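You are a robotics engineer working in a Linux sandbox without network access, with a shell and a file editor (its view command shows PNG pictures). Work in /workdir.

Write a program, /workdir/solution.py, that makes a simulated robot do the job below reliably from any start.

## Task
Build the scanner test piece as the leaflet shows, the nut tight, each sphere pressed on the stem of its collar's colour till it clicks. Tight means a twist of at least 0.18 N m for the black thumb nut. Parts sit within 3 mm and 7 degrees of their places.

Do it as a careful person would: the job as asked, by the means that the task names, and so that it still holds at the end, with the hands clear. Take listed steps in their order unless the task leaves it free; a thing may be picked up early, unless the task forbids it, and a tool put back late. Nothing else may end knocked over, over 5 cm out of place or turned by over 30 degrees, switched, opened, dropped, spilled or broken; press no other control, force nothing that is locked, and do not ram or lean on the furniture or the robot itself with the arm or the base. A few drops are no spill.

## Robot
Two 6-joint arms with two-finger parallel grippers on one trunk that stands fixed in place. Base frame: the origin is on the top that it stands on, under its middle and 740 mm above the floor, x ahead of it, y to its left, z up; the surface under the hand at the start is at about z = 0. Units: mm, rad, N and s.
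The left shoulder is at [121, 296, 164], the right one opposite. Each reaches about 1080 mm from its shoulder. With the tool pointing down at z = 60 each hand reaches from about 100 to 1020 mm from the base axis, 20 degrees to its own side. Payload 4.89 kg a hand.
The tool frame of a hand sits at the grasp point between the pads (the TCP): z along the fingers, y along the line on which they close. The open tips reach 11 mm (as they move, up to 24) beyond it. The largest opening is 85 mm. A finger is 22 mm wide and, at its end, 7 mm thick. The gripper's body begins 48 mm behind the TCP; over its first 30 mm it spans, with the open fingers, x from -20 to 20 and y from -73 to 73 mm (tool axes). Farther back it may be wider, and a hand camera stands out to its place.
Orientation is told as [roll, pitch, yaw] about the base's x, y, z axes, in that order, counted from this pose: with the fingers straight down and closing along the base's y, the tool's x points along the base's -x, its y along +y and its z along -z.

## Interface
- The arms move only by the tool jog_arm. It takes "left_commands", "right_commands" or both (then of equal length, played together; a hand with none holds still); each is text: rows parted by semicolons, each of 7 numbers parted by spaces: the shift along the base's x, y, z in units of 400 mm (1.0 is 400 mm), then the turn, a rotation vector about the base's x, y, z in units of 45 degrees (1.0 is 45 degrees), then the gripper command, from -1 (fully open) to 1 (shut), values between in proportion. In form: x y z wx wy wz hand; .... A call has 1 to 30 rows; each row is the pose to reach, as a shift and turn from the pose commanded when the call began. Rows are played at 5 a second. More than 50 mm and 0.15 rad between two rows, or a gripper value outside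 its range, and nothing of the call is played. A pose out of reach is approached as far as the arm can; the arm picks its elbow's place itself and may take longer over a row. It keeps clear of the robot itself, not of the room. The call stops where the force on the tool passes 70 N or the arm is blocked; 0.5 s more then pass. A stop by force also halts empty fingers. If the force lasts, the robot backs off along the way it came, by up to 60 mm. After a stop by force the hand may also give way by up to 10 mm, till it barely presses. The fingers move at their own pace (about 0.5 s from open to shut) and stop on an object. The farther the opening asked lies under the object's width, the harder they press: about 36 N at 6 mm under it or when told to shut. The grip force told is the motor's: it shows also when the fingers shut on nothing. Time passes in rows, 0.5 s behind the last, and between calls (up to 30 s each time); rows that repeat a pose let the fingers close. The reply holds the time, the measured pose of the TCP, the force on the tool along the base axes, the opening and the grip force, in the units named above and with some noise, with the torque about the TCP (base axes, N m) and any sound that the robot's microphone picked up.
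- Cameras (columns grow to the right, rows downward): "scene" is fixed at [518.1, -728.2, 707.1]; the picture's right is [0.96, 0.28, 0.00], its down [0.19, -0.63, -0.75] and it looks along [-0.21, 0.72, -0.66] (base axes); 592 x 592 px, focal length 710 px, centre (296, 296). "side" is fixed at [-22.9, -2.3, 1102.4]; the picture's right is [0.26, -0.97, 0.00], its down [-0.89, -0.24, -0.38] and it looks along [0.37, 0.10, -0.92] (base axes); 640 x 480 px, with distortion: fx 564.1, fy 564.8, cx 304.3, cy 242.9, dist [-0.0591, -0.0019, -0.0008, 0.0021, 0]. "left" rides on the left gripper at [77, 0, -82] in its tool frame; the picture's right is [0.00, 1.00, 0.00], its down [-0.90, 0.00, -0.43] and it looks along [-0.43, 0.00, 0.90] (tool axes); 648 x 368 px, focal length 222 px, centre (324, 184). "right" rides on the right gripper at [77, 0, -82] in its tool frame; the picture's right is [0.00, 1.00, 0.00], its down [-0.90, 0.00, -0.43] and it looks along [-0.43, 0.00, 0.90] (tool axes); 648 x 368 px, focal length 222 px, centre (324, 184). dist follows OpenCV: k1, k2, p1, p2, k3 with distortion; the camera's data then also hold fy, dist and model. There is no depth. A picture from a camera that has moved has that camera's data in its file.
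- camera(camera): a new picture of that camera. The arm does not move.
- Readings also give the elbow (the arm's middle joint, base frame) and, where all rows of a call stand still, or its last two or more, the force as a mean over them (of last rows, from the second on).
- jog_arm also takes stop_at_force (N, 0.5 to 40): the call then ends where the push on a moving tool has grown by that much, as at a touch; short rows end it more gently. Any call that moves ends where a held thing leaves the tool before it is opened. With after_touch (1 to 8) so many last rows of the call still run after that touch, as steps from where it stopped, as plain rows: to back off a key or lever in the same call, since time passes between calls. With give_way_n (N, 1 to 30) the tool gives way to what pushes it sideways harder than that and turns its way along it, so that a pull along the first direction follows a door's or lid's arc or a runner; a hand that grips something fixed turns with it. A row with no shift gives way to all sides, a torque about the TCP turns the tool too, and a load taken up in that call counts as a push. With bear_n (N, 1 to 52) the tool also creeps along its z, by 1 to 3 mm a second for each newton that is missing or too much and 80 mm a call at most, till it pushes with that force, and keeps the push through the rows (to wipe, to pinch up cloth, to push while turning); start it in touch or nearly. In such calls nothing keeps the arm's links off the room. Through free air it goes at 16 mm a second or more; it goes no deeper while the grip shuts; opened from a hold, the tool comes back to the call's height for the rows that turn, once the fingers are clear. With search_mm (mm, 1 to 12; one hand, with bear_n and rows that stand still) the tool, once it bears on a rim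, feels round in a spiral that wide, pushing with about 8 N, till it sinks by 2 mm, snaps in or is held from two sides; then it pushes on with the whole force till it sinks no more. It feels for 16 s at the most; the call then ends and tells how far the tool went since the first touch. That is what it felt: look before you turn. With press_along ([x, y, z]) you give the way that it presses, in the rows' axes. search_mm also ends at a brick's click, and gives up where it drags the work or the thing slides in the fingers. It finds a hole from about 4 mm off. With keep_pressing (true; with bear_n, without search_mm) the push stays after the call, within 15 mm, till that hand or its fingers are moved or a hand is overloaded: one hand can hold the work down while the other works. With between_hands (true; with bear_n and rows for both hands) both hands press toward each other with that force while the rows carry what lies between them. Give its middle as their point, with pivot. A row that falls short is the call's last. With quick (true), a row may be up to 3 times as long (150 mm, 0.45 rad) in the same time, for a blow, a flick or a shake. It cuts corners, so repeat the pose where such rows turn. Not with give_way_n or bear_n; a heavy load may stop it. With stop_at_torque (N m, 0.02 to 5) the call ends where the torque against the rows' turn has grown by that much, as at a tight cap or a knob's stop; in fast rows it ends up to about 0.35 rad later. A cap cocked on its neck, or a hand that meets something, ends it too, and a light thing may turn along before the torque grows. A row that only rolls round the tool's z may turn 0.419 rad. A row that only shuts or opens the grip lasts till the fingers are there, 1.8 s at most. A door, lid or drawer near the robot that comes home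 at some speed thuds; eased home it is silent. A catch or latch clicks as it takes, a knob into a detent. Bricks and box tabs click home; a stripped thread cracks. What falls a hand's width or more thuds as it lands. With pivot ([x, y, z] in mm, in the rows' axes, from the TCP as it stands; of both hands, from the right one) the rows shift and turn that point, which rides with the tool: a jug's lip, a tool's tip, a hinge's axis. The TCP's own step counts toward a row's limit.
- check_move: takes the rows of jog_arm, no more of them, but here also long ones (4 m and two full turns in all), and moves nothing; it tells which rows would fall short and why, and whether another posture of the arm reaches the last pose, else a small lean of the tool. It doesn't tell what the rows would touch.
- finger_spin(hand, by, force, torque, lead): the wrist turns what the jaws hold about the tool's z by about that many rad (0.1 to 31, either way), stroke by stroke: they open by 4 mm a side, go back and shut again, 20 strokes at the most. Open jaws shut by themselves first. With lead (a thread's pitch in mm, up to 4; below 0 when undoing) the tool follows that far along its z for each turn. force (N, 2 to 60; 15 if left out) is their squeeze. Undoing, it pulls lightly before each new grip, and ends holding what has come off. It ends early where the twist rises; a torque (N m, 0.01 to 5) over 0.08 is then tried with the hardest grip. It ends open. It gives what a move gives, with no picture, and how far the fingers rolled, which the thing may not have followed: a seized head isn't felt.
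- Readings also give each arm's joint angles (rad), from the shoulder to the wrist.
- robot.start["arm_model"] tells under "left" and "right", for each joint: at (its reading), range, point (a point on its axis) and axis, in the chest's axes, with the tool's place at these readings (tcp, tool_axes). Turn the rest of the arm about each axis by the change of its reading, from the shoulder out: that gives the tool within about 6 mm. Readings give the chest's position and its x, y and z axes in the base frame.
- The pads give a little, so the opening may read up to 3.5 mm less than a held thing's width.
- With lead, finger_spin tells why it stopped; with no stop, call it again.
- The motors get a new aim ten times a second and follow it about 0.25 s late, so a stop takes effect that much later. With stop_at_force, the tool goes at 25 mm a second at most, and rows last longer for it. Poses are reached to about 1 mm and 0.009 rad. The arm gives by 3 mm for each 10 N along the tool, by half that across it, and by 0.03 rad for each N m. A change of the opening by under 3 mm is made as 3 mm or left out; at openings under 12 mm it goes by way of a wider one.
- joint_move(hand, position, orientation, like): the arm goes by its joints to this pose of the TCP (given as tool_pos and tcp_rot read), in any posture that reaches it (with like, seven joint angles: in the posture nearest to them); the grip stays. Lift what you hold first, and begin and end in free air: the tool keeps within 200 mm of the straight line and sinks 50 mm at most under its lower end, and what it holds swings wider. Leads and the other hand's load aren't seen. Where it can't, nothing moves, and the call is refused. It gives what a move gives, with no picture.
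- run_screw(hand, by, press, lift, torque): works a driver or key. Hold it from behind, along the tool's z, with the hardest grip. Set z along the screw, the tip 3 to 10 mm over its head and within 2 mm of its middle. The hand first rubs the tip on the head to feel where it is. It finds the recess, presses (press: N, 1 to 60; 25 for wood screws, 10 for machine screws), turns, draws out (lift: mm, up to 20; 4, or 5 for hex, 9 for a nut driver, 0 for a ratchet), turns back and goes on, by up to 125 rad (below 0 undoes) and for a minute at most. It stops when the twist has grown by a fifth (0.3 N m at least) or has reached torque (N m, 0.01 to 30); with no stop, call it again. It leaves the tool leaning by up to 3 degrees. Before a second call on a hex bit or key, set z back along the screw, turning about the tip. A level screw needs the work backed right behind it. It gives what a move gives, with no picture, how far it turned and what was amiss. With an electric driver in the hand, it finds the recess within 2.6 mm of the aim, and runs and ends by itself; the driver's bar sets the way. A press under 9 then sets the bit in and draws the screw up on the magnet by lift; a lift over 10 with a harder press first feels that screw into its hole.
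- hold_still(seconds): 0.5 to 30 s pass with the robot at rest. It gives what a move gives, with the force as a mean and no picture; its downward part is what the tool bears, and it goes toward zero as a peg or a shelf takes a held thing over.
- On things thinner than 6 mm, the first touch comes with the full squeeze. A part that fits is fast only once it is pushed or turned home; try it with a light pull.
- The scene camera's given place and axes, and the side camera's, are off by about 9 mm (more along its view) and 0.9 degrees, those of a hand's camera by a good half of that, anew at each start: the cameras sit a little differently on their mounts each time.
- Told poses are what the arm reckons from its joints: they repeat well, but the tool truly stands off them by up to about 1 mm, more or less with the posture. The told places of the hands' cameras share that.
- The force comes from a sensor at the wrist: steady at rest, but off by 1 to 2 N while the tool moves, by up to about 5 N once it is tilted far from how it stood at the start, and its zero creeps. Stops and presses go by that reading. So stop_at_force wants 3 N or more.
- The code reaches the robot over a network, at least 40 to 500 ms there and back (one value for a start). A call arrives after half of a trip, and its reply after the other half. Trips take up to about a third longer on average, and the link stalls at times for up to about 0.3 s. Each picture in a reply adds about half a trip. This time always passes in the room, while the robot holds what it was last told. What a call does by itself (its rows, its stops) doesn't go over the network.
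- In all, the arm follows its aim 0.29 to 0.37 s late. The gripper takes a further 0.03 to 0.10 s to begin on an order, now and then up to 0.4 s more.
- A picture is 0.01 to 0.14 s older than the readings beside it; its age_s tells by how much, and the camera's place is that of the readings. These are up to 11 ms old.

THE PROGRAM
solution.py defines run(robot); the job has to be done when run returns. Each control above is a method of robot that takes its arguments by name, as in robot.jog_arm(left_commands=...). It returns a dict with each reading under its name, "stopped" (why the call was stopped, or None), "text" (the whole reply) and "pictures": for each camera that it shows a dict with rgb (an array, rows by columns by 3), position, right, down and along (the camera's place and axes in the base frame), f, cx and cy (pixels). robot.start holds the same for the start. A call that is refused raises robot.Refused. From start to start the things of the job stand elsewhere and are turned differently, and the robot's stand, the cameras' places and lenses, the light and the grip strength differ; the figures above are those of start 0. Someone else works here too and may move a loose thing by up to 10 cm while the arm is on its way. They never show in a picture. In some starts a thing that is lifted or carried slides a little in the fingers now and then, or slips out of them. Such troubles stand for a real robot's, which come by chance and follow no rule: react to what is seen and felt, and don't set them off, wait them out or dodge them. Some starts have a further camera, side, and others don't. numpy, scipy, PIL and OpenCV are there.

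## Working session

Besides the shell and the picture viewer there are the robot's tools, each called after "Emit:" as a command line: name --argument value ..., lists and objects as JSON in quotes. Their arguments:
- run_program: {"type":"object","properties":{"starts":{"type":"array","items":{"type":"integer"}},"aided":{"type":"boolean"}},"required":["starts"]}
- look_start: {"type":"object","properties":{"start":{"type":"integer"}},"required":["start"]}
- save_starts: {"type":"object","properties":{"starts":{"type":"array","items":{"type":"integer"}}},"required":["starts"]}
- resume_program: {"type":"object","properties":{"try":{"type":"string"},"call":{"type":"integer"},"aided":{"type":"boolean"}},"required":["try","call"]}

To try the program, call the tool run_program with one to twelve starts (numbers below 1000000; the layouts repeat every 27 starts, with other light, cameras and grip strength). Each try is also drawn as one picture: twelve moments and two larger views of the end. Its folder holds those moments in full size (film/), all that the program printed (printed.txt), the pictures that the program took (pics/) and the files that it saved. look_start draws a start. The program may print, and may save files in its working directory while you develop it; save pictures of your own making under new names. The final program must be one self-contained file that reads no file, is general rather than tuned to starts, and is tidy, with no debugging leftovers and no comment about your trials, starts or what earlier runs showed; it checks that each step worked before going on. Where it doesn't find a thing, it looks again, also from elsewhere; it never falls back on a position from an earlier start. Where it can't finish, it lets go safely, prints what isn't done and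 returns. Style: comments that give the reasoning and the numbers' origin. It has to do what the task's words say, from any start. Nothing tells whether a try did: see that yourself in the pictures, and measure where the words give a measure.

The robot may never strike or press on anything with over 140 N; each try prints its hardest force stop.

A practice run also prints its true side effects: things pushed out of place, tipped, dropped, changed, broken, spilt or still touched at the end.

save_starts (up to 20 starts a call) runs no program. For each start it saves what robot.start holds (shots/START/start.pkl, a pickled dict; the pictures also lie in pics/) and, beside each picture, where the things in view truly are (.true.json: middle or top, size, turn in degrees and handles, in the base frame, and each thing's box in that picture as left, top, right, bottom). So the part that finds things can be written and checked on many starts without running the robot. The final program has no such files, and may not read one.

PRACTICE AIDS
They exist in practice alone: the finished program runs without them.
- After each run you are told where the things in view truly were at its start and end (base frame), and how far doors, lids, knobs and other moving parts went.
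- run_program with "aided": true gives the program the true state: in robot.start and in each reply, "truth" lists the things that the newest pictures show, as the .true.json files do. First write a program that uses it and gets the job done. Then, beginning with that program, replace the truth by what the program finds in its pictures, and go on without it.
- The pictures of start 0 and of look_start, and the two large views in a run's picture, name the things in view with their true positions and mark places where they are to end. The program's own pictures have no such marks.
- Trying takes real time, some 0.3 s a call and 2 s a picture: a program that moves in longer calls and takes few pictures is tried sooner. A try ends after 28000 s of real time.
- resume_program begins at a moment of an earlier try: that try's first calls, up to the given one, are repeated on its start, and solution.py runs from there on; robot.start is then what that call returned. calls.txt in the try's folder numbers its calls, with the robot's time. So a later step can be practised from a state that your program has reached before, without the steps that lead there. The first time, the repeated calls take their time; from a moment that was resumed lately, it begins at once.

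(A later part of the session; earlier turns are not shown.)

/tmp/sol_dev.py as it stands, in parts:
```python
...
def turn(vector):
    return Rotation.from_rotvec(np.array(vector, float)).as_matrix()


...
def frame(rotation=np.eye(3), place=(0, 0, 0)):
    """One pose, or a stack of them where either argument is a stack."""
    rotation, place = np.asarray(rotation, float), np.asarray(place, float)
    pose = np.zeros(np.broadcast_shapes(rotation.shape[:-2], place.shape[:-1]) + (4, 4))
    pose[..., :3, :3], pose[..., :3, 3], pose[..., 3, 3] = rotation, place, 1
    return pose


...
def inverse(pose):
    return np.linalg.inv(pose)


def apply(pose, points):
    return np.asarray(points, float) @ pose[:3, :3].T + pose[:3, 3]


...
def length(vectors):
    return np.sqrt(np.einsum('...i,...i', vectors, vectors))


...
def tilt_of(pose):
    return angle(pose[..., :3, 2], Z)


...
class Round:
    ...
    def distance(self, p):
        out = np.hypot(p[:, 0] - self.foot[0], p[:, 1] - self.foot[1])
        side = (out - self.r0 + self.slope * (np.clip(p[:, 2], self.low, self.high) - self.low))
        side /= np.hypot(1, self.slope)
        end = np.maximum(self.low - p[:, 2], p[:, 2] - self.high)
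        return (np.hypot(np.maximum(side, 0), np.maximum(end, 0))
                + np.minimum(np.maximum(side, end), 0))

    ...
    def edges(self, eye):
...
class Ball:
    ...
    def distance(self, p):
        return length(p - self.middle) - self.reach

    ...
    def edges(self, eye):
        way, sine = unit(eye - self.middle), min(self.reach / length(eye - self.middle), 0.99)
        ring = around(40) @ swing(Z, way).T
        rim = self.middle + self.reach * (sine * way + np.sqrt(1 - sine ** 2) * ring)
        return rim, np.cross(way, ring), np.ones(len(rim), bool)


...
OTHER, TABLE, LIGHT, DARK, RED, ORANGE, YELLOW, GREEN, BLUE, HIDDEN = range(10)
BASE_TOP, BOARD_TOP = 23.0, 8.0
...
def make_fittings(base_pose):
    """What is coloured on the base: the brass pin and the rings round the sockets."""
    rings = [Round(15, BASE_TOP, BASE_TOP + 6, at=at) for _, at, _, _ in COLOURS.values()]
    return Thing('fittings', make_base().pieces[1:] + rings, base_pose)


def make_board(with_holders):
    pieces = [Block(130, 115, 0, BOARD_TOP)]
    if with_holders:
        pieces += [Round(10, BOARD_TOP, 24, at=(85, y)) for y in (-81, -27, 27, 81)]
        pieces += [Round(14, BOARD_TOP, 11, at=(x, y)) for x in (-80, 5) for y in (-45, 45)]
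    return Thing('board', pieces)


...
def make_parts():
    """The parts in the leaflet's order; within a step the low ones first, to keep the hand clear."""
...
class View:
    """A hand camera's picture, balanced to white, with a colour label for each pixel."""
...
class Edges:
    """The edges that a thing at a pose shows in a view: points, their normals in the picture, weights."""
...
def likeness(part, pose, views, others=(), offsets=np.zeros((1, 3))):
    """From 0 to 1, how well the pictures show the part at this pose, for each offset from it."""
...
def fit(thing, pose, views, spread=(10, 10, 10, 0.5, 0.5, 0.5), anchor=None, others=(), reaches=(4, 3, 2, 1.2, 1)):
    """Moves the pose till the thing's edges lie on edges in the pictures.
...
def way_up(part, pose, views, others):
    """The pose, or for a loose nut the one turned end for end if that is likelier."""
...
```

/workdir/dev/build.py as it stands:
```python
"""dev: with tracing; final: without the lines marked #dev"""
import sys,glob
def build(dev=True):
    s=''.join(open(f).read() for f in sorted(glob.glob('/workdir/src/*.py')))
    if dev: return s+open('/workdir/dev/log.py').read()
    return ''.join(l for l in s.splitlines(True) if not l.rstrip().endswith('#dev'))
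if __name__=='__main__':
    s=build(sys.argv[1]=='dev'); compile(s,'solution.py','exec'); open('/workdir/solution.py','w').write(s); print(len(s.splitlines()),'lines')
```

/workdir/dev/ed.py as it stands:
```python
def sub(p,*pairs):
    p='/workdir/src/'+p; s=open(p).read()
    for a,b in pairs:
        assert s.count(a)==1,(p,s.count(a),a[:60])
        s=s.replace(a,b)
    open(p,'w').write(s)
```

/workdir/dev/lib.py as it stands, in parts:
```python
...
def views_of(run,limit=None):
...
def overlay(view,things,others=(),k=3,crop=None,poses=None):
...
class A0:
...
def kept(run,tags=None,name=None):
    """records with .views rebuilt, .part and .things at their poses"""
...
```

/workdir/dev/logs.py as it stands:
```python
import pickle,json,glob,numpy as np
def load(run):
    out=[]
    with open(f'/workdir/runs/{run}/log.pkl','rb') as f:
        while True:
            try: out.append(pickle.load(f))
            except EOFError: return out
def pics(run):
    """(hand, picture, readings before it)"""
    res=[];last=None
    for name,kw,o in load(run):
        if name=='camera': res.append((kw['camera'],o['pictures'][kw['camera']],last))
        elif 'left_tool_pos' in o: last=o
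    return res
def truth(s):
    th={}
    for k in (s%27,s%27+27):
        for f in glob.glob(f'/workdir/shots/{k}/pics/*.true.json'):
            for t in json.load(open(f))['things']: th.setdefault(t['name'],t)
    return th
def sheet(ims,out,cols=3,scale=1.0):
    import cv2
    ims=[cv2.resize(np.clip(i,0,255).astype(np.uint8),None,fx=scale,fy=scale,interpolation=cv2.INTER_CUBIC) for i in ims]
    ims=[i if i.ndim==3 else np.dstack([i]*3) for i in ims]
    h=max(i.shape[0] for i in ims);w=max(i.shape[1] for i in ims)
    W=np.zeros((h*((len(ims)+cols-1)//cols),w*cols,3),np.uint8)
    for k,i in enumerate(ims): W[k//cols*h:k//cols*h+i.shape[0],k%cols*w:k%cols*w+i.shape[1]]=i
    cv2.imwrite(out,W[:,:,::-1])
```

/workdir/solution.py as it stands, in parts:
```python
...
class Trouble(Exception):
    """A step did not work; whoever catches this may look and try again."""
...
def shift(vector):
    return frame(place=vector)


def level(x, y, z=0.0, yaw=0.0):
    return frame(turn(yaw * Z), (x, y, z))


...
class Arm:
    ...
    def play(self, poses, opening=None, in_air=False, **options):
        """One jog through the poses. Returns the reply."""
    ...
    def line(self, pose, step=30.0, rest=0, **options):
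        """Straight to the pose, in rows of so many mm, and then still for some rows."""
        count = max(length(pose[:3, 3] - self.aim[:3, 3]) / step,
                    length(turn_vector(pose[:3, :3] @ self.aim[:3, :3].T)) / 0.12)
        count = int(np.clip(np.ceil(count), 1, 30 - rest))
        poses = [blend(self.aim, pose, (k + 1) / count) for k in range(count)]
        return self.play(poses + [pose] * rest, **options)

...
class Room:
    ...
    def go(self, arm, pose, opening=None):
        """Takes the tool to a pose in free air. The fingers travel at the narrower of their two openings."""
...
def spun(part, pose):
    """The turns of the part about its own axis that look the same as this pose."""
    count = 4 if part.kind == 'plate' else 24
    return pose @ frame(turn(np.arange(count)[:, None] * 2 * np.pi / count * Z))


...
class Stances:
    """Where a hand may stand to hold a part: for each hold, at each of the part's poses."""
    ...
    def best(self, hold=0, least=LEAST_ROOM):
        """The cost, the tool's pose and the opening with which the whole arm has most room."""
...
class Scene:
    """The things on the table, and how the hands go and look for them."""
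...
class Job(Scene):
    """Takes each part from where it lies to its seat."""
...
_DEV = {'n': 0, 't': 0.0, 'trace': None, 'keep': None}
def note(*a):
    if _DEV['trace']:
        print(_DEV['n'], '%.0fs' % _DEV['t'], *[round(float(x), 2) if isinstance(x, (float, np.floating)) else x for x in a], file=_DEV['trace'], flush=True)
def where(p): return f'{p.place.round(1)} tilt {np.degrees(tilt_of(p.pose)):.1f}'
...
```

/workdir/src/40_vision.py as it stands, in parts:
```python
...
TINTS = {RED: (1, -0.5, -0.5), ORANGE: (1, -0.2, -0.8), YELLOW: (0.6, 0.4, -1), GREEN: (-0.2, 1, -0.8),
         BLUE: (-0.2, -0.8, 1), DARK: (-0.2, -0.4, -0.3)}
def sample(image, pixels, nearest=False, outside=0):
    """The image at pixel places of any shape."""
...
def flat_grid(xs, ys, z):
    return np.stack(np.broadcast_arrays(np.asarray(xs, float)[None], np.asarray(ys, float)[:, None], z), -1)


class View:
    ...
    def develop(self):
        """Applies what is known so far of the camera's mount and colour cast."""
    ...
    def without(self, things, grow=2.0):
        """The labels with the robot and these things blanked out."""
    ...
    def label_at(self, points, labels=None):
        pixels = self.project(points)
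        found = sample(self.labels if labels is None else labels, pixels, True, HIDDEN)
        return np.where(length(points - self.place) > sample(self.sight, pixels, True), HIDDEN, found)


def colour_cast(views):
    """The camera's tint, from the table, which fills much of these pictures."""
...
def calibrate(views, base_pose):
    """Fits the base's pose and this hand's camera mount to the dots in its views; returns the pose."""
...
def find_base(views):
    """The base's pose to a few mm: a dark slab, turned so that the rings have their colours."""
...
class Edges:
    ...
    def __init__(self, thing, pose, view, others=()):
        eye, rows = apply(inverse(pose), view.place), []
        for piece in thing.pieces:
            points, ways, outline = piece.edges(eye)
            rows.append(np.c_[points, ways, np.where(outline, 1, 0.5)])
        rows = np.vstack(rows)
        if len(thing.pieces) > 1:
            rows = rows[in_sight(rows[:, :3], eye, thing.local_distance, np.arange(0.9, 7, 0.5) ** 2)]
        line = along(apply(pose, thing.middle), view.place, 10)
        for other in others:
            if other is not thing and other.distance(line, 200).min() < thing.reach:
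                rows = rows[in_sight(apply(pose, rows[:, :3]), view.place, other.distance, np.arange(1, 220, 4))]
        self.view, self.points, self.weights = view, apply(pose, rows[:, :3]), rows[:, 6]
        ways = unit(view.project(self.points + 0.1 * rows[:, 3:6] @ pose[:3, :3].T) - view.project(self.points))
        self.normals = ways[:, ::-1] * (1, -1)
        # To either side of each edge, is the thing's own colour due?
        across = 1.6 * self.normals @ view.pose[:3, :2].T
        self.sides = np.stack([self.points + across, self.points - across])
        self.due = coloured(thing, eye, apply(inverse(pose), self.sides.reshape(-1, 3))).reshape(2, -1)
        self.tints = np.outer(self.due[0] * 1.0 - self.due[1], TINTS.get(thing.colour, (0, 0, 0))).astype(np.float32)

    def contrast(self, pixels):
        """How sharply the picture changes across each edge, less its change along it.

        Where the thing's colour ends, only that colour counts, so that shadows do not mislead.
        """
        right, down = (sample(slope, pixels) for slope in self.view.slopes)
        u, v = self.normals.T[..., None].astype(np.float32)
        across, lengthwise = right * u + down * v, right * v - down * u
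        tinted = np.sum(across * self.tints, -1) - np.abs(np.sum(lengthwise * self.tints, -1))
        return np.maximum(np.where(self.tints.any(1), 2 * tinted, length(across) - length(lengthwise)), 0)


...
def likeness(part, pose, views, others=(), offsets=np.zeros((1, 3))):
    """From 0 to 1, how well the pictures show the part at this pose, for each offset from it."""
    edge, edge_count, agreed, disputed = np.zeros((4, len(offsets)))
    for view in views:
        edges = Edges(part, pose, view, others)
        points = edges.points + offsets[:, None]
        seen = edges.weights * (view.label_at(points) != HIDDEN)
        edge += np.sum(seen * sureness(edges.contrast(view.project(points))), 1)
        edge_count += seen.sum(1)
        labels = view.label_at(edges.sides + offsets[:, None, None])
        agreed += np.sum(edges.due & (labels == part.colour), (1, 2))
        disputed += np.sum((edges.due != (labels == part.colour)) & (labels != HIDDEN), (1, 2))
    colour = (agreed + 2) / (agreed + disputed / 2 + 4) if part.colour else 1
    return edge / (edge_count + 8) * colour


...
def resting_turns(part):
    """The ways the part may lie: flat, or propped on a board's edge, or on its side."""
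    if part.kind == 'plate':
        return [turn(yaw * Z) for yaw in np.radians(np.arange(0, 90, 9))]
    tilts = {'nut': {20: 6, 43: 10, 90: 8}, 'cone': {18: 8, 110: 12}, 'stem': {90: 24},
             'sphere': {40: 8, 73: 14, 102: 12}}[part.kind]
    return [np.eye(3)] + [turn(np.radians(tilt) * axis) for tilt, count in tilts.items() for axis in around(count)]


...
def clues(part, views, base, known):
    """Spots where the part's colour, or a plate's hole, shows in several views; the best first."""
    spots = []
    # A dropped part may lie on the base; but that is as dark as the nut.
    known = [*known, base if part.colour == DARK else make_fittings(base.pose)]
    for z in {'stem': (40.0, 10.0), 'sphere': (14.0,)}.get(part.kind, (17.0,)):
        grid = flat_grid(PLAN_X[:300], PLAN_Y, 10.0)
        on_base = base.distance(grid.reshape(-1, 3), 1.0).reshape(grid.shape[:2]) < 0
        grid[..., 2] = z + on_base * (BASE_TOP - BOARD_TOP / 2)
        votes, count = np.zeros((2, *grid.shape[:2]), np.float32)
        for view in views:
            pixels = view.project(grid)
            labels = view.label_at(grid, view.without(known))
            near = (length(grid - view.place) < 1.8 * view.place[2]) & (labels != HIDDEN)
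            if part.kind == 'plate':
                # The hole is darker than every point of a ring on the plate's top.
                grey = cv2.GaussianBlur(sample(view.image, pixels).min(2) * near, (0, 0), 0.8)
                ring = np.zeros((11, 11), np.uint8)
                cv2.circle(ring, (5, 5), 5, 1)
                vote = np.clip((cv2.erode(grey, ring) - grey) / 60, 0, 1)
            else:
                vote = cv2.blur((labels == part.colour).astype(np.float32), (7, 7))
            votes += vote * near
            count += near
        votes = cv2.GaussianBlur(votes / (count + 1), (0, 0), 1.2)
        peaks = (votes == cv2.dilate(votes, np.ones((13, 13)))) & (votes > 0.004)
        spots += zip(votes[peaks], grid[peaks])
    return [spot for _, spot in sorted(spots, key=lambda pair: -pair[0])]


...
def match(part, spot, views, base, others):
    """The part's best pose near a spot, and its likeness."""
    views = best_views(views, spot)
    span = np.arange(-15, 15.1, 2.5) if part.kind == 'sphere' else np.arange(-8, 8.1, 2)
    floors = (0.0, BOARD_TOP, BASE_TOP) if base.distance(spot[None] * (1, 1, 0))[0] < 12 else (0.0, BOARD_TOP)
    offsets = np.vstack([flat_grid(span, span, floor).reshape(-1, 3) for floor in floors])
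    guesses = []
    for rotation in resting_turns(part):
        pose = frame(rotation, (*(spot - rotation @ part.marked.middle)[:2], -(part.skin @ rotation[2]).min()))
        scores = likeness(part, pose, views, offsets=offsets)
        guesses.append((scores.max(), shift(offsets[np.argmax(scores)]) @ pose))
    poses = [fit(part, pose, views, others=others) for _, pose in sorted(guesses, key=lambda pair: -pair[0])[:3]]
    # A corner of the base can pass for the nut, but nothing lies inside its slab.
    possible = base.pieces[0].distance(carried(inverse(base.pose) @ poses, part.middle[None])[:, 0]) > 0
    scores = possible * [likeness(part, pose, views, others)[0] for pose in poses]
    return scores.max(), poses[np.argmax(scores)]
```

View /workdir/v/a.png

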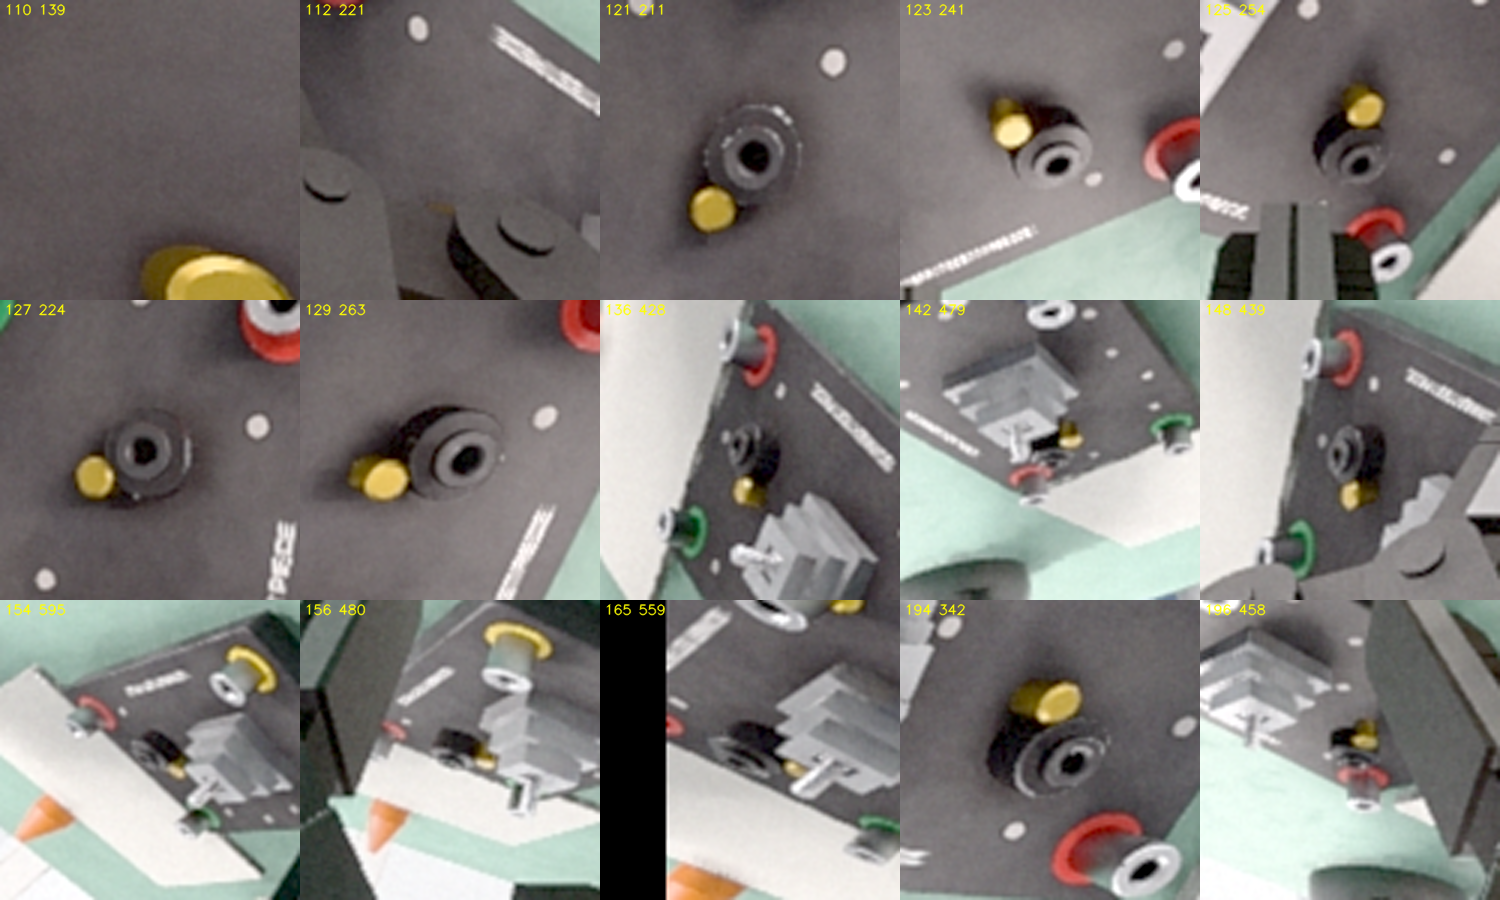

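```bash
cd /workdir/dev; python3 - <<'E'
from ed import sub
sub('40_vision.py',
('''        self.tints = np.outer(self.due[0] * 1.0 - self.due[1], TINTS.get(thing.colour, (0, 0, 0))).astype(np.float32)
''','''        # The black nut blends with the base when it lies there; then any edge counts, not only its colour's.
        self.blends = thing.colour == DARK and 4 < apply(pose, thing.middle)[2] - BASE_TOP < 18
        tint = TINTS.get(None if self.blends else thing.colour, (0, 0, 0))
        self.tints = np.outer(self.due[0] * 1.0 - self.due[1], tint).astype(np.float32)
'''),
('''        disputed += np.sum((edges.due != (labels == part.colour)) & (labels != HIDDEN), (1, 2))
''','''        wrong = (edges.due != (labels == part.colour)) & (edges.due | (not edges.blends))
        disputed += np.sum(wrong & (labels != HIDDEN), (1, 2))
'''),
('''    # A dropped part may lie on the base; but that is as dark as the nut.
    known = [*known, base if part.colour == DARK else make_fittings(base.pose)]
''','''    known = [*known, make_fittings(base.pose)]   # a dropped part may lie on the base
'''),
('''            else:
                vote = cv2.blur((labels == part.colour).astype(np.float32), (7, 7))
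''','''            else:
                marked = labels == part.colour
                if part.colour == DARK and np.any(marked & on_base):
                    # The base is as dark as the nut, but for the nut's bore and its shaded side.
                    grey = sample(view.image, pixels).mean(2)
                    shaded = on_base & (grey < 0.6 * np.median(grey[marked & on_base]))
                    marked &= shaded | (view.label_at(grid, view.without([base])) != HIDDEN)
                vote = cv2.blur(marked.astype(np.float32), (7, 7))
'''),
('''    floors = (0.0, BOARD_TOP, BASE_TOP) if base.distance(spot[None] * (1, 1, 0))[0] < 12 else (0.0, BOARD_TOP)
    offsets = np.vstack([flat_grid(span, span, floor).reshape(-1, 3) for floor in floors])
    guesses = []
    for rotation in resting_turns(part):
        pose = frame(rotation, (*(spot - rotation @ part.marked.middle)[:2], -(part.skin @ rotation[2]).min()))
''','''    floors = [(0.0, BOARD_TOP)] + [(BASE_TOP,)] * int(base.distance(spot[None] * (1, 1, 0))[0] < 12)
    guesses = []
    for rotation, heights in itertools.product(resting_turns(part), floors):
        offsets = np.vstack([flat_grid(span, span, height - heights[0]).reshape(-1, 3) for height in heights])
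        height = heights[0] - (part.skin @ rotation[2]).min()
        pose = frame(rotation, (*(spot - rotation @ part.marked.middle)[:2], height))
'''))
E
cat > t33.py <<'E'
from lib import *
run='028_start123'
arms,V=views_of(run,130)
L=load(run); calls=[k for k,l in enumerate(L) if l[0]=='camera'][:130]; del L
r=kept(run,['shows'],'thumb nut')[0]
for a in arms.values():
    a.cast=colour_cast([v for v in V[:16] if v.arm is a])
for v in V[:19]: v.develop()
b=find_base(V[:16])
for a in arms.values(): calibrate([v for v in V[:19] if v.arm is a],b)
for v in V: v.develop()
nut,base,things=r.part,r.base,r.things
nut.pose=None; things=[t for t in things if t.pose is not None]
known=[t for t in things if t.name not in('base','board')]
W=[v for c,v in zip(calls,V) if c>120]; C=[c for c in calls if c>120]
t=np.array([326,-136,32.])
import pickle; pickle.dump(dict(W=[(dict(hand=v.arm.hand,mount=v.arm.mount,cast=v.arm.cast,gap=v.gap,tool=v.tool),dict(rgb=v.rgb,f=v.focal,cx=324,cy=184),v.rods) for v in W],C=C,things={k:(th.name,th.pose) for k,th in enumerate(things)}),open('/tmp/n123.pkl','wb'))
for n in (1,2,3,5,8):
    sp=clues(nut,W[:n],base,known)[:8]; out=[]
    for s in sp:
        sc,p=match(nut,s,W[:n],base,things); out.append(f'{length(s-t):.0f}:{sc:.2f}/{length(apply(p,nut.middle)-t):.0f}/{np.degrees(tilt_of(p)):.0f}')
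    print(n,out,flush=True)
E
python3 t33.py
```

```text
1 ['12:0.37/4/21', '42:0.13/39/19', '161:0.38/162/46', '90:0.27/96/93', '97:0.23/93/41', '124:0.14/133/96', '322:0.14/322/12', '150:0.07/159/99']
2 ['118:0.28/111/45', '16:0.31/15/27', '42:0.19/42/5', '161:0.25/161/46', '100:0.16/102/87', '124:0.10/133/96', '139:0.10/142/83', '322:0.09/321/24']
3 ['120:0.24/116/82', '7:0.35/2/9', '41:0.18/42/39', '166:0.21/158/38', '98:0.21/96/94', '135:0.07/136/48', '118:0.09/118/48', '108:0.11/102/58']
5 ['119:0.22/114/44', '6:0.34/1/4', '334:0.00/323/0', '41:0.17/45/38', '164:0.26/163/46', '108:0.13/97/54', '135:0.09/129/49', '109:0.13/101/50']
8 ['119:0.22/114/44', '6:0.34/1/4', '334:0.00/333/41', '337:0.18/331/94', '43:0.18/49/89', '134:0.09/120/40', '112:0.10/109/51', '98:0.18/91/88']
```

```bash
cd /workdir/dev; cat > t34.py <<'E'
from lib import *
import pickle
D=pickle.load(open('/tmp/n123.pkl','rb'))
W=[View(A0(d),p,r) for d,p,r in D['W']]; C=D['C']
parts=make_parts(); nut=parts[3]
mk={'base':make_base,'leaflet':make_leaflet}; things=[]; nb=0
for k,(name,pose) in D['things'].items():
    if name in mk: th=mk[name]()
    elif name=='board': th=make_board(nb==1); nb+=1
    else: th=next(p for p in parts if p.name==name)
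    th.pose=pose; things.append(th)
base=things[0]; known=[t for t in things if t.name not in('base','board')]
t=np.array([326,-136,32.])
if __name__=='__main__':
    near=[v for v in W if length(v.place-t)<300 and v.label_at(t)!=HIDDEN]; print(len(near))
    flip=frame(turn(np.pi*X),(326,-136,40)); up=frame(np.eye(3),(326,-136,23))
    flip=fit(nut,flip,near[:5],others=things); print(apply(flip,nut.middle),np.degrees(tilt_of(flip)))
    print('single flipped',np.array([likeness(nut,flip,[v],things)[0] for v in near]))
    for k in range(0,len(near)-1,1):
        vs=near[k:k+2]; sc,p=match(nut,t,vs,base,things); q=way_up(nut,p,vs,things)
        print(k,f'{sc:.2f} {likeness(nut,q,vs,things)[0]:.2f}',apply(p,nut.middle),f'{np.degrees(tilt_of(p)):.0f}',apply(q,nut.middle),f'{np.degrees(tilt_of(q)):.0f}')
    ims=[]
    for s in clues(nut,W[:2],base,known)[:5]:
        sc,p=match(nut,s,W[:2],base,things); print(sc,apply(inverse(base.pose)@p,nut.middle),apply(p,nut.skin)[:,2].min())
        ims.append(np.vstack([overlay(v,[nut],things,crop=120,poses=[p]) for v in W[:2]]))
    cv2.imwrite('/workdir/v/a.png',np.hstack(ims)[...,::-1])
E
python3 t34.py
```

```text
16
[ 325.4  -135.77   30.93] 176.85294327736128
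single flipped [0.3  0.29 0.39 0.38 0.44 0.37 0.37 0.41 0.39 0.29 0.38 0.4  0.38 0.36 0.42 0.4 ]
0 0.30 0.29 [ 321.33 -137.29   36.08] 45 [ 323.67 -136.7    38.66] 134
1 0.32 0.34 [ 325.52 -134.99   31.03] 5 [ 326.19 -136.24   32.48] 174
2 0.35 0.37 [ 326.32 -134.57   30.21] 9 [ 325.92 -135.72   32.76] 175
3 0.38 0.44 [ 327.75 -136.42   30.04] 10 [ 326.82 -136.29   32.04] 169
4 0.32 0.29 [ 326.77 -131.88   32.96] 39 [ 325.86 -134.13   36.55] 147
5 0.30 0.36 [ 325.29 -136.09   31.35] 0 [ 326.03 -136.36   32.81] 173
6 0.31 0.28 [ 324.96 -135.5    31.23] 3 [ 324.21 -134.94   34.82] 171
7 0.34 0.36 [ 328.53 -137.64   32.65] 30 [ 327.09 -137.04   35.09] 150
8 0.36 0.31 [ 324.68 -137.6    30.63] 12 [ 326.   -136.93   33.59] 169
9 0.38 0.28 [ 325.76 -136.02   35.44] 14 [ 323.55 -136.65   40.69] 172
10 0.36 0.28 [ 324.78 -139.76   34.39] 12 [ 325.87 -139.23   37.51] 166
11 0.36 0.34 [ 324.94 -137.58   29.38] 14 [ 326.41 -135.29   30.63] 172
12 0.29 0.35 [ 326.22 -136.46   30.71] 7 [ 325.62 -136.22   32.38] 171
13 0.30 0.28 [ 326.41 -136.4    34.06] 19 [ 329.16 -137.68   36.72] 169
14 0.34 0.35 [ 326.6  -137.72   31.48] 22 [ 325.15 -136.26   36.27] 159
0.2780867140150353 [-35.22  43.7   35.46] 23.18015642448396
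0.30853805890367186 [55.71 -3.38 32.34] 21.382660102080173
0.19442764530043974 [ 97.26 -30.74  34.24] 25.080759740184437
0.24825024897663098 [-103.43  -24.84   37.15] 24.417709369845518
0.1575738422683265 [100.81  74.85  35.18] 21.210584137333772
```

```bash
cd /workdir/dev; cat drops.py; sed -n '/def shows/,/def measure_load/p' ../src/60_job.py | cut -c1-150
```

```text
# ---- fault injection, development only: parts fall on the way
_D = set()
_hover = Job.hover
def hover(s, arm):
    part = arm.load[0]
    if part.name in ('thumb nut', 'cone', 'yellow stem', 'red sphere', 'green sphere') and part.name not in _D:
        _D.add(part.name)
        rise = part.entry + HOVER
        _, tool, _ = Stances(s.room, arm, part, spun(part, s.base.pose @ part.seat), arm.load[1], rise).best()
        path = s.room.path(arm, joints_for(arm.hand, shift(rise * Z) @ tool)[0], arm.gap)
        share = np.random.default_rng(int(abs(s.base.pose[0, 3])) + len(_D)).choice([0.05, 0.3, 0.6])
        arm.follow([path[0], path[0] + share * (path[1] - path[0])])
        note('TEST drop', part.name, share, arm.tool[:3, 3])
        arm.play([arm.aim] * 5, part.width + 25); arm.play([arm.aim] * 4, 0)
        raise Trouble('TEST drop')
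    return _hover(s, arm)
Job.hover = hover
    def shows(self, view, part):
        """The part's likeness where it is thought to be, give or take a mm."""
        pose = fit(part, part.pose, [view], (0.6, 0.6, 0.6, 0, 0, 0), others=self.things, reaches=(1.5, 1))
        note('shows', part.name, likeness(part, pose, [view], self.things)[0], apply(pose, part.middle) - part.place); keep('shows', part, [view], pos
        return likeness(part, pose, [view], self.things)[0]

    @staticmethod
    def reach(arm, pose, force=6):
        """Straight to a pose, stopping at a touch; whether it got there. A brush may stop it once."""
        for _ in range(2):
            arm.line(pose, step=5, stop_at_force=force)
            if length(arm.tool[:3, 3] - pose[:3, 3]) < 2.5:
                return True
        return False

    @staticmethod
    def let_go(arm, opening):
        arm.play([arm.tool])   # takes the strain off first, or the hand would spring
        arm.fingers(opening)
        arm.load = None
        arm.line(arm.aim @ shift(-APPROACH * Z), step=15, rest=1)

    def set_aside(self, arm):
        """Puts the held part down in the open, if it can be so that a hand can then take it to its seat."""
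        part, held = arm.load
        self.park(arm)
        places = list(itertools.islice(resting_places(self.room, self.take_turn(arm)), 12))
        if not places:
            raise Trouble(f'there is no room to put the {part.name} down')

        def handy(place):
            part.pose = place[0] @ held
            return any(choose_hold(self.room, other, part, self.base.pose @ part.seat)[1] is not None
                       for other in self.arms_for(part.place))

        tool, opening = next(filter(handy, places), places[0])
        self.room.go(arm, shift(LIFT * Z) @ tool)
        arm.line(shift(-4 * Z) @ tool, step=3, stop_at_force=4)
        part.pose = arm.tool @ held
        note('aside', part.name, where(part), arm.tool[:3, 3] - tool[:3, 3])  #dev
        self.let_go(arm, opening)

    def measure_load(self, view):
```

```bash
cd /workdir/dev; cat > t35.py <<'E'
from t34 import *
import sys
orig=Edges.contrast
def variant(gain,cap):
    def contrast(self,pixels):
        if not self.blends: return orig(self,pixels)
        v=self.view
        if not hasattr(v,'dim') or v.dim[0]!=(gain,cap):
            g=np.log(np.minimum(v.image.mean(2),cap)+8)*gain if gain>10 else np.minimum(v.image.mean(2),cap)*gain*1.73
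            v.dim=((gain,cap),[cv2.Sobel(g,-1,dx,1-dx,scale=1/8) for dx in (1,0)])
        right,down=(sample(s,pixels) for s in v.dim[1]); u,w=self.normals.T
        return np.maximum(abs(right*u+down*w)-abs(right*w-down*u),0)
    return contrast
rt=S.resting_turns
S.resting_turns=lambda part: rt(part)+[turn(np.pi*X)]
near=[v for v in W if length(v.place-t)<300 and v.label_at(t)!=HIDDEN]
false=[apply(base.pose,np.array([x,y,32.])) for x,y in ((-35,44),(97,-31),(-103,-25),(100,75),(0,-60),(-35,-45),(125,0))]
for gain,cap in ((1,255),(2,255),(2,90),(200,255),(200,90),(300,90)):
    Edges.contrast=variant(gain,cap); T=[];E_=[];F=[];tl=[]
    for k in range(0,14,2):
        vs=near[k:k+2]; sc,p=match(nut,t+(3,-3,0),vs,base,things); T.append(sc); E_.append(length(apply(p,nut.middle)-(325.6,-136,31.5))); tl.append(np.degrees(tilt_of(p)))
        if k<6: F.append(max(match(nut,s,vs,base,things)[0] for s in false))
    print(gain,cap,np.array(T),np.array(E_).round(1),np.array(tl).round(),'false',np.array(F),flush=True)
E
timeout 570 python3 t35.py
```

```text
1 255 [0.35 0.41 0.42 0.4  0.37 0.41 0.34] [2.5 1.  0.6 1.3 2.4 0.8 1.1] [179. 175. 177. 176. 176. 177. 172.] false [0.28 0.26 0.3 ]
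2 255 [0.42 0.51 0.53 0.51 0.48 0.51 0.48] [2.4 0.9 0.6 1.2 2.6 0.8 0.8] [178. 175. 177. 173. 176. 177. 178.] false [0.37 0.31 0.34]
2 90 [0.42 0.52 0.53 0.49 0.48 0.5  0.43] [2.8 1.  0.6 0.5 2.5 0.8 1.1] [167. 175. 177. 178. 176. 177. 172.] false [0.42 0.31 0.31]
200 255 [0.45 0.59 0.57 0.51 0.59 0.57 0.53] [1.7 1.4 1.3 0.7 3.6 1.4 0.7] [172. 173. 178. 176.  20. 177. 176.] false [0.43 0.36 0.33]
200 90 [0.43 0.58 0.57 0.51 0.58 0.57 0.53] [1.8 1.4 1.3 0.7 3.6 1.4 0.7] [173. 174. 178. 175.  20. 177. 176.] false [0.4  0.36 0.32]
300 90 [0.44 0.62 0.63 0.55 0.64 0.55 0.57] [1.6 1.2 1.3 0.7 3.8 0.6 0.7] [172. 174. 177. 176.  21. 177. 176.] false [0.44 0.41 0.36]
```

```bash
cd /workdir/dev; python3 - <<'E'
from ed import sub
sub('40_vision.py',
('''        return np.maximum(np.where(self.tints.any(1), 2 * tinted, length(across) - length(lengthwise)), 0)
''','''        plain = (length(across) - length(lengthwise)) * (1.8 if self.blends else 1)   # edges are fainter in the dark
        return np.maximum(np.where(self.tints.any(1), 2 * tinted, plain), 0)
'''),
("'nut': {20: 6, 43: 10, 90: 8}","'nut': {20: 6, 43: 10, 90: 8, 180: 1}"))
E
cat > nutdrop.py <<'E'

# ---- fault injection, development only: the nut falls on the base
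_D = []
_hover = Job.hover
def hover(s, arm):
    part = arm.load[0]
    if part.kind == 'nut' and len(_D) < 3:
        _D.append(1)
        rng = np.random.default_rng(int(abs(s.base.pose[0, 3])) + len(_D))
        for _ in range(30):
            spot = level(rng.uniform(15, 100), rng.uniform(-55, 55), BASE_TOP + rng.choice([22, 45, 70]))
            if rng.random() < 0.3: spot = level(-rng.uniform(0, 100), rng.uniform(-60, 60), BASE_TOP + 70)
            _, tool, _ = Stances(s.room, arm, part, spun(part, s.base.pose @ spot), arm.load[1], 20).best()
            if tool is not None: break
        s.room.go(arm, shift(15 * Z) @ tool); arm.line(tool)
        note('TEST drop', spot[:3, 3])
        arm.play([arm.aim] * 5, part.width + 25); arm.play([shift(30 * Z) @ arm.aim] * 4, 0)
        raise Trouble('TEST drop')
    return _hover(s, arm)
Job.hover = hover
_next = Job.next_part
def next_part(s, attempts):
    part = _next(s, attempts)
    if part.kind == 'cone': raise Trouble('TEST over')
    return part
Job.next_part = next_part
_snap = Scene.snap
def snap(s, arm):
    camera = s.robot.camera
    class R:
        def camera(_, **kw):
            o = camera(**kw)
            for t in o.get('truth', []):
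                if _D and 'nut' in t.get('name', '') and t.get('middle') != _DEV.get('nut'):
                    _DEV['nut'] = t.get('middle'); note('TRUE nut', t.get('middle'), t.get('size'))
            return o
    robot, s.robot = s.robot, R()
    try: return _snap(s, arm)
    finally: s.robot = robot
Scene.snap = snap
ATTEMPTS = 14
E
cd ..; python3 dev/build.py dev; cat dev/nutdrop.py >> solution.py; python3 -c "
import json,glob
print(json.load(open(sorted(glob.glob('shots/*/pics/*left.true.json')+glob.glob('shots/*/*/*scene.true.json'))[0]))" 2>&1 | cut -c1-600; python3 - <<'E'
import json,glob
f=glob.glob('/workdir/shots/**/*.true.json',recursive=True)[0]; print(json.dumps(json.load(open(f)))[:500])
E
```

```text
2052 lines
  File "<string>", line 3
    print(json.load(open(sorted(glob.glob('shots/*/pics/*left.true.json')+glob.glob('shots/*/*/*scene.true.json'))[0]))
         ^
SyntaxError: '(' was never closed
{"time_s": 0.0, "things": [{"name": "test piece base", "centre": [252.0, 30.0, 35.0], "size": [260.0, 160.0, 69.0], "yaw": -25.0, "tilt": 0, "foot_top_z": [0.0, 69.0], "box": [271, 258, 384, 301]}, {"name": "red stem", "centre": [227.0, 207.0, 35.0], "size": [15.0, 15.0, 54.0], "yaw": -51.0, "tilt": 0, "foot_top_z": [8.0, 62.0], "box": [326, 246, 331, 265]}, {"name": "yellow stem", "centre": [349.0, 371.0, 44.0], "size": [15.0, 15.0, 72.0], "yaw": -90.0, "tilt": 0, "foot_top_z": [8.0, 80.0], "bo
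```

```bash
cd /workdir; sed -i "s/t.get('middle')/t.get('centre')/g; s/t.get('size'))/t.get('tilt'))/" dev/nutdrop.py; python3 dev/build.py dev; cat dev/nutdrop.py >> solution.py
```

```text
2052 lines
```

Emit:
run_program --starts '[123,111,114,126]' --aided true

```text
start 123: the program crashed; ended at 290 s after 141 calls; force stops 0; side effects: none; picture: runs/029_start123/film.png
truly, at the start (base frame, mm): test piece base middle [349.0, -80.0, 35.0], turned -94.0 degrees; red stem middle [462.0, 110.0, 35.0], turned -177.0 degrees; yellow stem middle [451.0, 290.0, 44.0], turned -97.0 degrees; green stem middle [430.0, 130.0, 53.0], turned -97.0 degrees; blue stem middle [444.0, 237.0, 62.0], turned -97.0 degrees; large step plate middle [468.0, -421.0, 13.0], turned -66.0 degrees; medium step plate middle [424.0, -278.0, 13.0], turned 51.0 degrees; small step plate middle [236.0, -327.0, 13.0], turned 49.0 degrees; gauge cone middle [361.0, -497.0, 27.0], turned -138.0 degrees; red collar sphere middle [396.0, 174.0, 20.0], turned 166.0 degrees; yellow collar sphere middle [428.0, 314.0, 22.0], turned 127.0 degrees; green collar sphere middle [366.0, 241.0, 25.0], turned 82.0 degrees; blue collar sphere middle [302.0, 206.0, 32.0], turned -63.0 degrees; black thumb nut middle [308.0, -263.0, 17.0], turned 53.0 degrees; test piece leaflet middle [626.0, -120.0, 133.0], turned -90.0 degrees; sphere parts board middle [356.0, 221.0, 12.0], turned -97.0 degrees
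truly, at the end (base frame, mm): test piece base middle [349.0, -80.0, 35.0], turned -94.0 degrees; red stem middle [462.0, 110.0, 35.0], turned -177.0 degrees; yellow stem middle [451.0, 290.0, 44.0], turned -97.0 degrees; green stem middle [430.0, 130.0, 53.0], turned -97.0 degrees; blue stem middle [444.0, 237.0, 62.0], turned -97.0 degrees; large step plate middle [351.0, -45.0, 28.0], turned -4.0 degrees; medium step plate middle [351.0, -45.0, 38.0], turned 86.0 degrees; small step plate middle [351.0, -45.0, 48.0], turned -4.0 degrees; gauge cone middle [361.0, -497.0, 27.0], turned -138.0 degrees; red collar sphere middle [396.0, 174.0, 20.0], turned 166.0 degrees; yellow collar sphere middle [428.0, 314.0, 22.0], turned 127.0 degrees; green collar sphere middle [366.0, 241.0, 25.0], turned 82.0 degrees; blue collar sphere middle [302.0, 206.0, 32.0], turned -63.0 degrees; black thumb nut middle [339.0, -300.0, 22.0], turned 121.0 degrees; gauge parts board middle [364.0, -370.0, 4.0], turned -90.0 degrees; sphere parts board middle [356.0, 221.0, 12.0], turned -97.0 degrees
Once more: TEST drop.
The thumb nut slipped out of the fingers.
Traceback (most recent call last):
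  File "solution.py", line 2007, in run
    job.build()
    ~~~~~~~~~^^
  File "solution.py", line 1985, in build
    self.work_on(part)
    ~~~~~~~~~~~~^^^^^^
  File "solution.py", line 1941, in work_on
    self.deliver(self.holder())
    ~~~~~~~~~~~~^^^^^^^^^^^^^^^
  File "solution.py", line 1818, in deliver
    tool, opening = self.hover(arm)
                    ~~~~~~~~~~^^^^^
  File "solution.py", line 2067, in hover
    s.room.go(arm, shift(15 * Z) @ tool); arm.line(tool)
                   ~~~~~~~~~~~~~~^~~~~~
ValueError: matmul: Input operand 1 does not have enough dimensions (has 0, gufunc core with signature (n?,k),(k,m?)->(n?,m?) requires 1)

start 111: the program crashed; ended at 343 s after 153 calls; force stops 0; side effects: none; picture: runs/029_start111/film.png
truly, at the start (base frame, mm): test piece base middle [252.0, 30.0, 35.0], turned -25.0 degrees; red stem middle [227.0, 207.0, 35.0], turned -51.0 degrees; yellow stem middle [349.0, 371.0, 44.0], turned -90.0 degrees; green stem middle [349.0, 209.0, 53.0], turned -90.0 degrees; blue stem middle [349.0, 317.0, 62.0], turned -90.0 degrees; large step plate middle [255.0, -343.0, 13.0], turned -10.0 degrees; medium step plate middle [263.0, -232.0, 13.0], turned -112.0 degrees; small step plate middle [364.0, -360.0, 11.0], turned 60.0 degrees; gauge cone middle [181.0, -337.0, 30.0], turned 168.0 degrees; red collar sphere middle [147.0, 225.0, 20.0], turned 85.0 degrees; yellow collar sphere middle [517.0, 334.0, 14.0], turned -35.0 degrees; green collar sphere middle [280.0, 385.0, 24.0], turned -98.0 degrees; blue collar sphere middle [191.0, 536.0, 18.0], turned -4.0 degrees; black thumb nut middle [184.0, -149.0, 17.0], turned -134.0 degrees; test piece leaflet middle [526.0,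 -2.0, 133.0], turned -91.0 degrees; sphere parts board middle [264.0, 290.0, 12.0], turned -90.0 degrees
truly, at the end (base frame, mm): test piece base middle [252.0, 30.0, 35.0], turned -25.0 degrees; red stem middle [227.0, 207.0, 35.0], turned -51.0 degrees; yellow stem middle [349.0, 371.0, 44.0], turned -90.0 degrees; green stem middle [349.0, 209.0, 53.0], turned -90.0 degrees; blue stem middle [349.0, 317.0, 62.0], turned -90.0 degrees; large step plate middle [220.0, 45.0, 28.0], turned 65.0 degrees; medium step plate middle [220.0, 45.0, 38.0], turned -115.0 degrees; small step plate middle [221.0, 45.0, 48.0], turned 155.0 degrees; gauge cone middle [181.0, -337.0, 30.0], turned 168.0 degrees; red collar sphere middle [147.0, 225.0, 20.0], turned 85.0 degrees; yellow collar sphere middle [517.0, 334.0, 14.0], turned -35.0 degrees; green collar sphere middle [280.0, 385.0, 24.0], turned -98.0 degrees; blue collar sphere middle [191.0, 536.0, 18.0], turned -4.0 degrees; black thumb nut middle [320.0, -201.0, 22.0], turned -29.0 degrees; sphere parts board middle [264.0, 290.0, 12.0], turned -90.0 degrees; gauge parts board middle [235.0, -246.0, 4.0], turned -87.0 degrees
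Once more: the thumb nut is no longer where it was.
Once more: TEST drop.
The thumb nut slipped out of the fingers.
Traceback (most recent call last):
  File "solution.py", line 2007, in run
    job.build()
    ~~~~~~~~~^^
  File "solution.py", line 1985, in build
    self.work_on(part)
    ~~~~~~~~~~~~^^^^^^
  File "solution.py", line 1941, in work_on
    self.deliver(self.holder())
    ~~~~~~~~~~~~^^^^^^^^^^^^^^^
  File "solution.py", line 1818, in deliver
    tool, opening = self.hover(arm)
                    ~~~~~~~~~~^^^^^
  File "solution.py", line 2067, in hover
    s.room.go(arm, shift(15 * Z) @ tool); arm.line(tool)
                   ~~~~~~~~~~~~~~^~~~~~
ValueError: matmul: Input operand 1 does not have enough dimensions (has 0, gufunc core with signature (n?,k),(k,m?)->(n?,m?) requires 1)

start 114: the program crashed; ended at 296 s after 141 calls; force stops 0; side effects: none; picture: runs/029_start114/film.png
truly, at the start (base frame, mm): test piece base middle [335.0, 109.0, 35.0], turned -112.0 degrees; red stem middle [434.0, 389.0, 35.0], turned -51.0 degrees; yellow stem middle [453.0, 474.0, 44.0], turned -94.0 degrees; green stem middle [441.0, 312.0, 53.0], turned -94.0 degrees; blue stem middle [449.0, 420.0, 62.0], turned -94.0 degrees; large step plate middle [466.0, -287.0, 12.0], turned -16.0 degrees; medium step plate middle [259.0, -161.0, 13.0], turned 82.0 degrees; small step plate middle [399.0, -102.0, 13.0], turned 115.0 degrees; gauge cone middle [349.0, -212.0, 30.0], turned 38.0 degrees; red collar sphere middle [329.0, 500.0, 20.0], turned -56.0 degrees; yellow collar sphere middle [276.0, 487.0, 22.0], turned 143.0 degrees; green collar sphere middle [400.0, 370.0, 24.0], turned -29.0 degrees; blue collar sphere middle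 [285.0, 338.0, 32.0], turned -109.0 degrees; black thumb nut middle [331.0, -121.0, 17.0], turned -138.0 degrees; test piece leaflet middle [628.0, 76.0, 133.0], turned -88.0 degrees; gauge parts board middle [364.0, -170.0, 4.0], turned -90.0 degrees
truly, at the end (base frame, mm): test piece base middle [335.0, 109.0, 35.0], turned -112.0 degrees; red stem middle [434.0, 389.0, 35.0], turned -51.0 degrees; yellow stem middle [453.0, 474.0, 44.0], turned -94.0 degrees; green stem middle [441.0, 312.0, 53.0], turned -94.0 degrees; blue stem middle [449.0, 420.0, 62.0], turned -94.0 degrees; large step plate middle [349.0, 142.0, 28.0], turned 67.0 degrees; medium step plate middle [349.0, 142.0, 38.0], turned 67.0 degrees; small step plate middle [349.0, 142.0, 48.0], turned 158.0 degrees; gauge cone middle [349.0, -212.0, 30.0], turned 38.0 degrees; red collar sphere middle [329.0, 500.0, 20.0], turned -56.0 degrees; yellow collar sphere middle [276.0, 487.0, 22.0], turned 143.0 degrees; green collar sphere middle [400.0, 370.0, 24.0], turned -29.0 degrees; blue collar sphere middle [285.0, 338.0, 32.0], turned -109.0 degrees; black thumb nut middle [421.0, -97.0, 22.0], turned 148.0 degrees; sphere parts board middle [362.0, 399.0, 12.0], turned -94.0 degrees; gauge parts board middle [364.0, -170.0, 4.0], turned -90.0 degrees
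Once more: TEST drop.
The thumb nut slipped out of the fingers.
Traceback (most recent call last):
  File "solution.py", line 2007, in run
    job.build()
    ~~~~~~~~~^^
  File "solution.py", line 1985, in build
    self.work_on(part)
    ~~~~~~~~~~~~^^^^^^
  File "solution.py", line 1941, in work_on
    self.deliver(self.holder())
    ~~~~~~~~~~~~^^^^^^^^^^^^^^^
  File "solution.py", line 1818, in deliver
    tool, opening = self.hover(arm)
                    ~~~~~~~~~~^^^^^
  File "solution.py", line 2067, in hover
    s.room.go(arm, shift(15 * Z) @ tool); arm.line(tool)
                   ~~~~~~~~~~~~~~^~~~~~
ValueError: matmul: Input operand 1 does not have enough dimensions (has 0, gufunc core with signature (n?,k),(k,m?)->(n?,m?) requires 1)

start 126: the program ran to its end; ended at 1403 s after 442 calls; force stops 0; side effects: none; picture: runs/029_start126/film.png
truly, at the start (base frame, mm): test piece base middle [295.0, 21.0, 35.0], turned -159.0 degrees; red stem middle [415.0, 257.0, 35.0], turned -175.0 degrees; yellow stem middle [383.0, 377.0, 44.0], turned -89.0 degrees; green stem middle [387.0, 215.0, 53.0], turned -89.0 degrees; blue stem middle [385.0, 323.0, 62.0], turned -89.0 degrees; large step plate middle [403.0, -344.0, 13.0], turned -78.0 degrees; medium step plate middle [292.0, -190.0, 13.0], turned -115.0 degrees; small step plate middle [204.0, -382.0, 13.0], turned 18.0 degrees; gauge cone middle [301.0, -351.0, 30.0], turned -40.0 degrees; red collar sphere middle [196.0, 251.0, 21.0], turned 169.0 degrees; yellow collar sphere middle [216.0, 388.0, 22.0], turned 71.0 degrees; green collar sphere middle [270.0, 256.0, 24.0], turned 59.0 degrees; blue collar sphere middle [177.0, 314.0, 32.0], turned -147.0 degrees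; black thumb nut middle [231.0, -327.0, 17.0], turned 15.0 degrees; test piece leaflet middle [577.0, 20.0, 133.0], turned -92.0 degrees; sphere parts board middle [300.0, 294.0, 12.0], turned -89.0 degrees
truly, at the end (base frame, mm): test piece base middle [295.0, 22.0, 35.0], turned -158.0 degrees; red stem middle [415.0, 257.0, 35.0], turned -175.0 degrees; yellow stem middle [383.0, 377.0, 44.0], turned -89.0 degrees; green stem middle [387.0, 215.0, 53.0], turned -89.0 degrees; blue stem middle [385.0, 323.0, 62.0], turned -89.0 degrees; large step plate middle [327.0, 34.0, 28.0], turned -69.0 degrees; medium step plate middle [327.0, 34.0, 38.0], turned -69.0 degrees; small step plate middle [327.0, 34.0, 48.0], turned -69.0 degrees; gauge cone middle [301.0, -351.0, 30.0], turned -40.0 degrees; red collar sphere middle [196.0, 251.0, 21.0], turned 169.0 degrees; yellow collar sphere middle [216.0, 388.0, 22.0], turned 71.0 degrees; green collar sphere middle [270.0, 256.0, 24.0], turned 59.0 degrees; blue collar sphere middle [177.0, 314.0, 32.0], turned -147.0 degrees; black thumb nut middle [327.0, 34.0, 61.0], turned -37.0 degrees; sphere parts board middle [300.0, 294.0, 12.0], turned -89.0 degrees; gauge parts board middle [319.0, -269.0, 4.0], turned -92.0 degrees
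Once more: TEST drop.
The thumb nut slipped out of the fingers.
Once more: TEST drop.
The thumb nut slipped out of the fingers.
Once more: TEST drop.
The thumb nut slipped out of the fingers.
Once more: no hand can get at the thumb nut.
Once more: no hand can get at the thumb nut.
Once more: no hand can get at the thumb nut.
Once more: no hand can get at the thumb nut.
Once more: no hand can get at the thumb nut.
Once more: no hand can get at the thumb nut.
Once more: no hand can get at the thumb nut.
Stopped: TEST over. Not done: cone, red stem, yellow stem, green stem, blue stem, red sphere, yellow sphere, green sphere, blue sphere.
```

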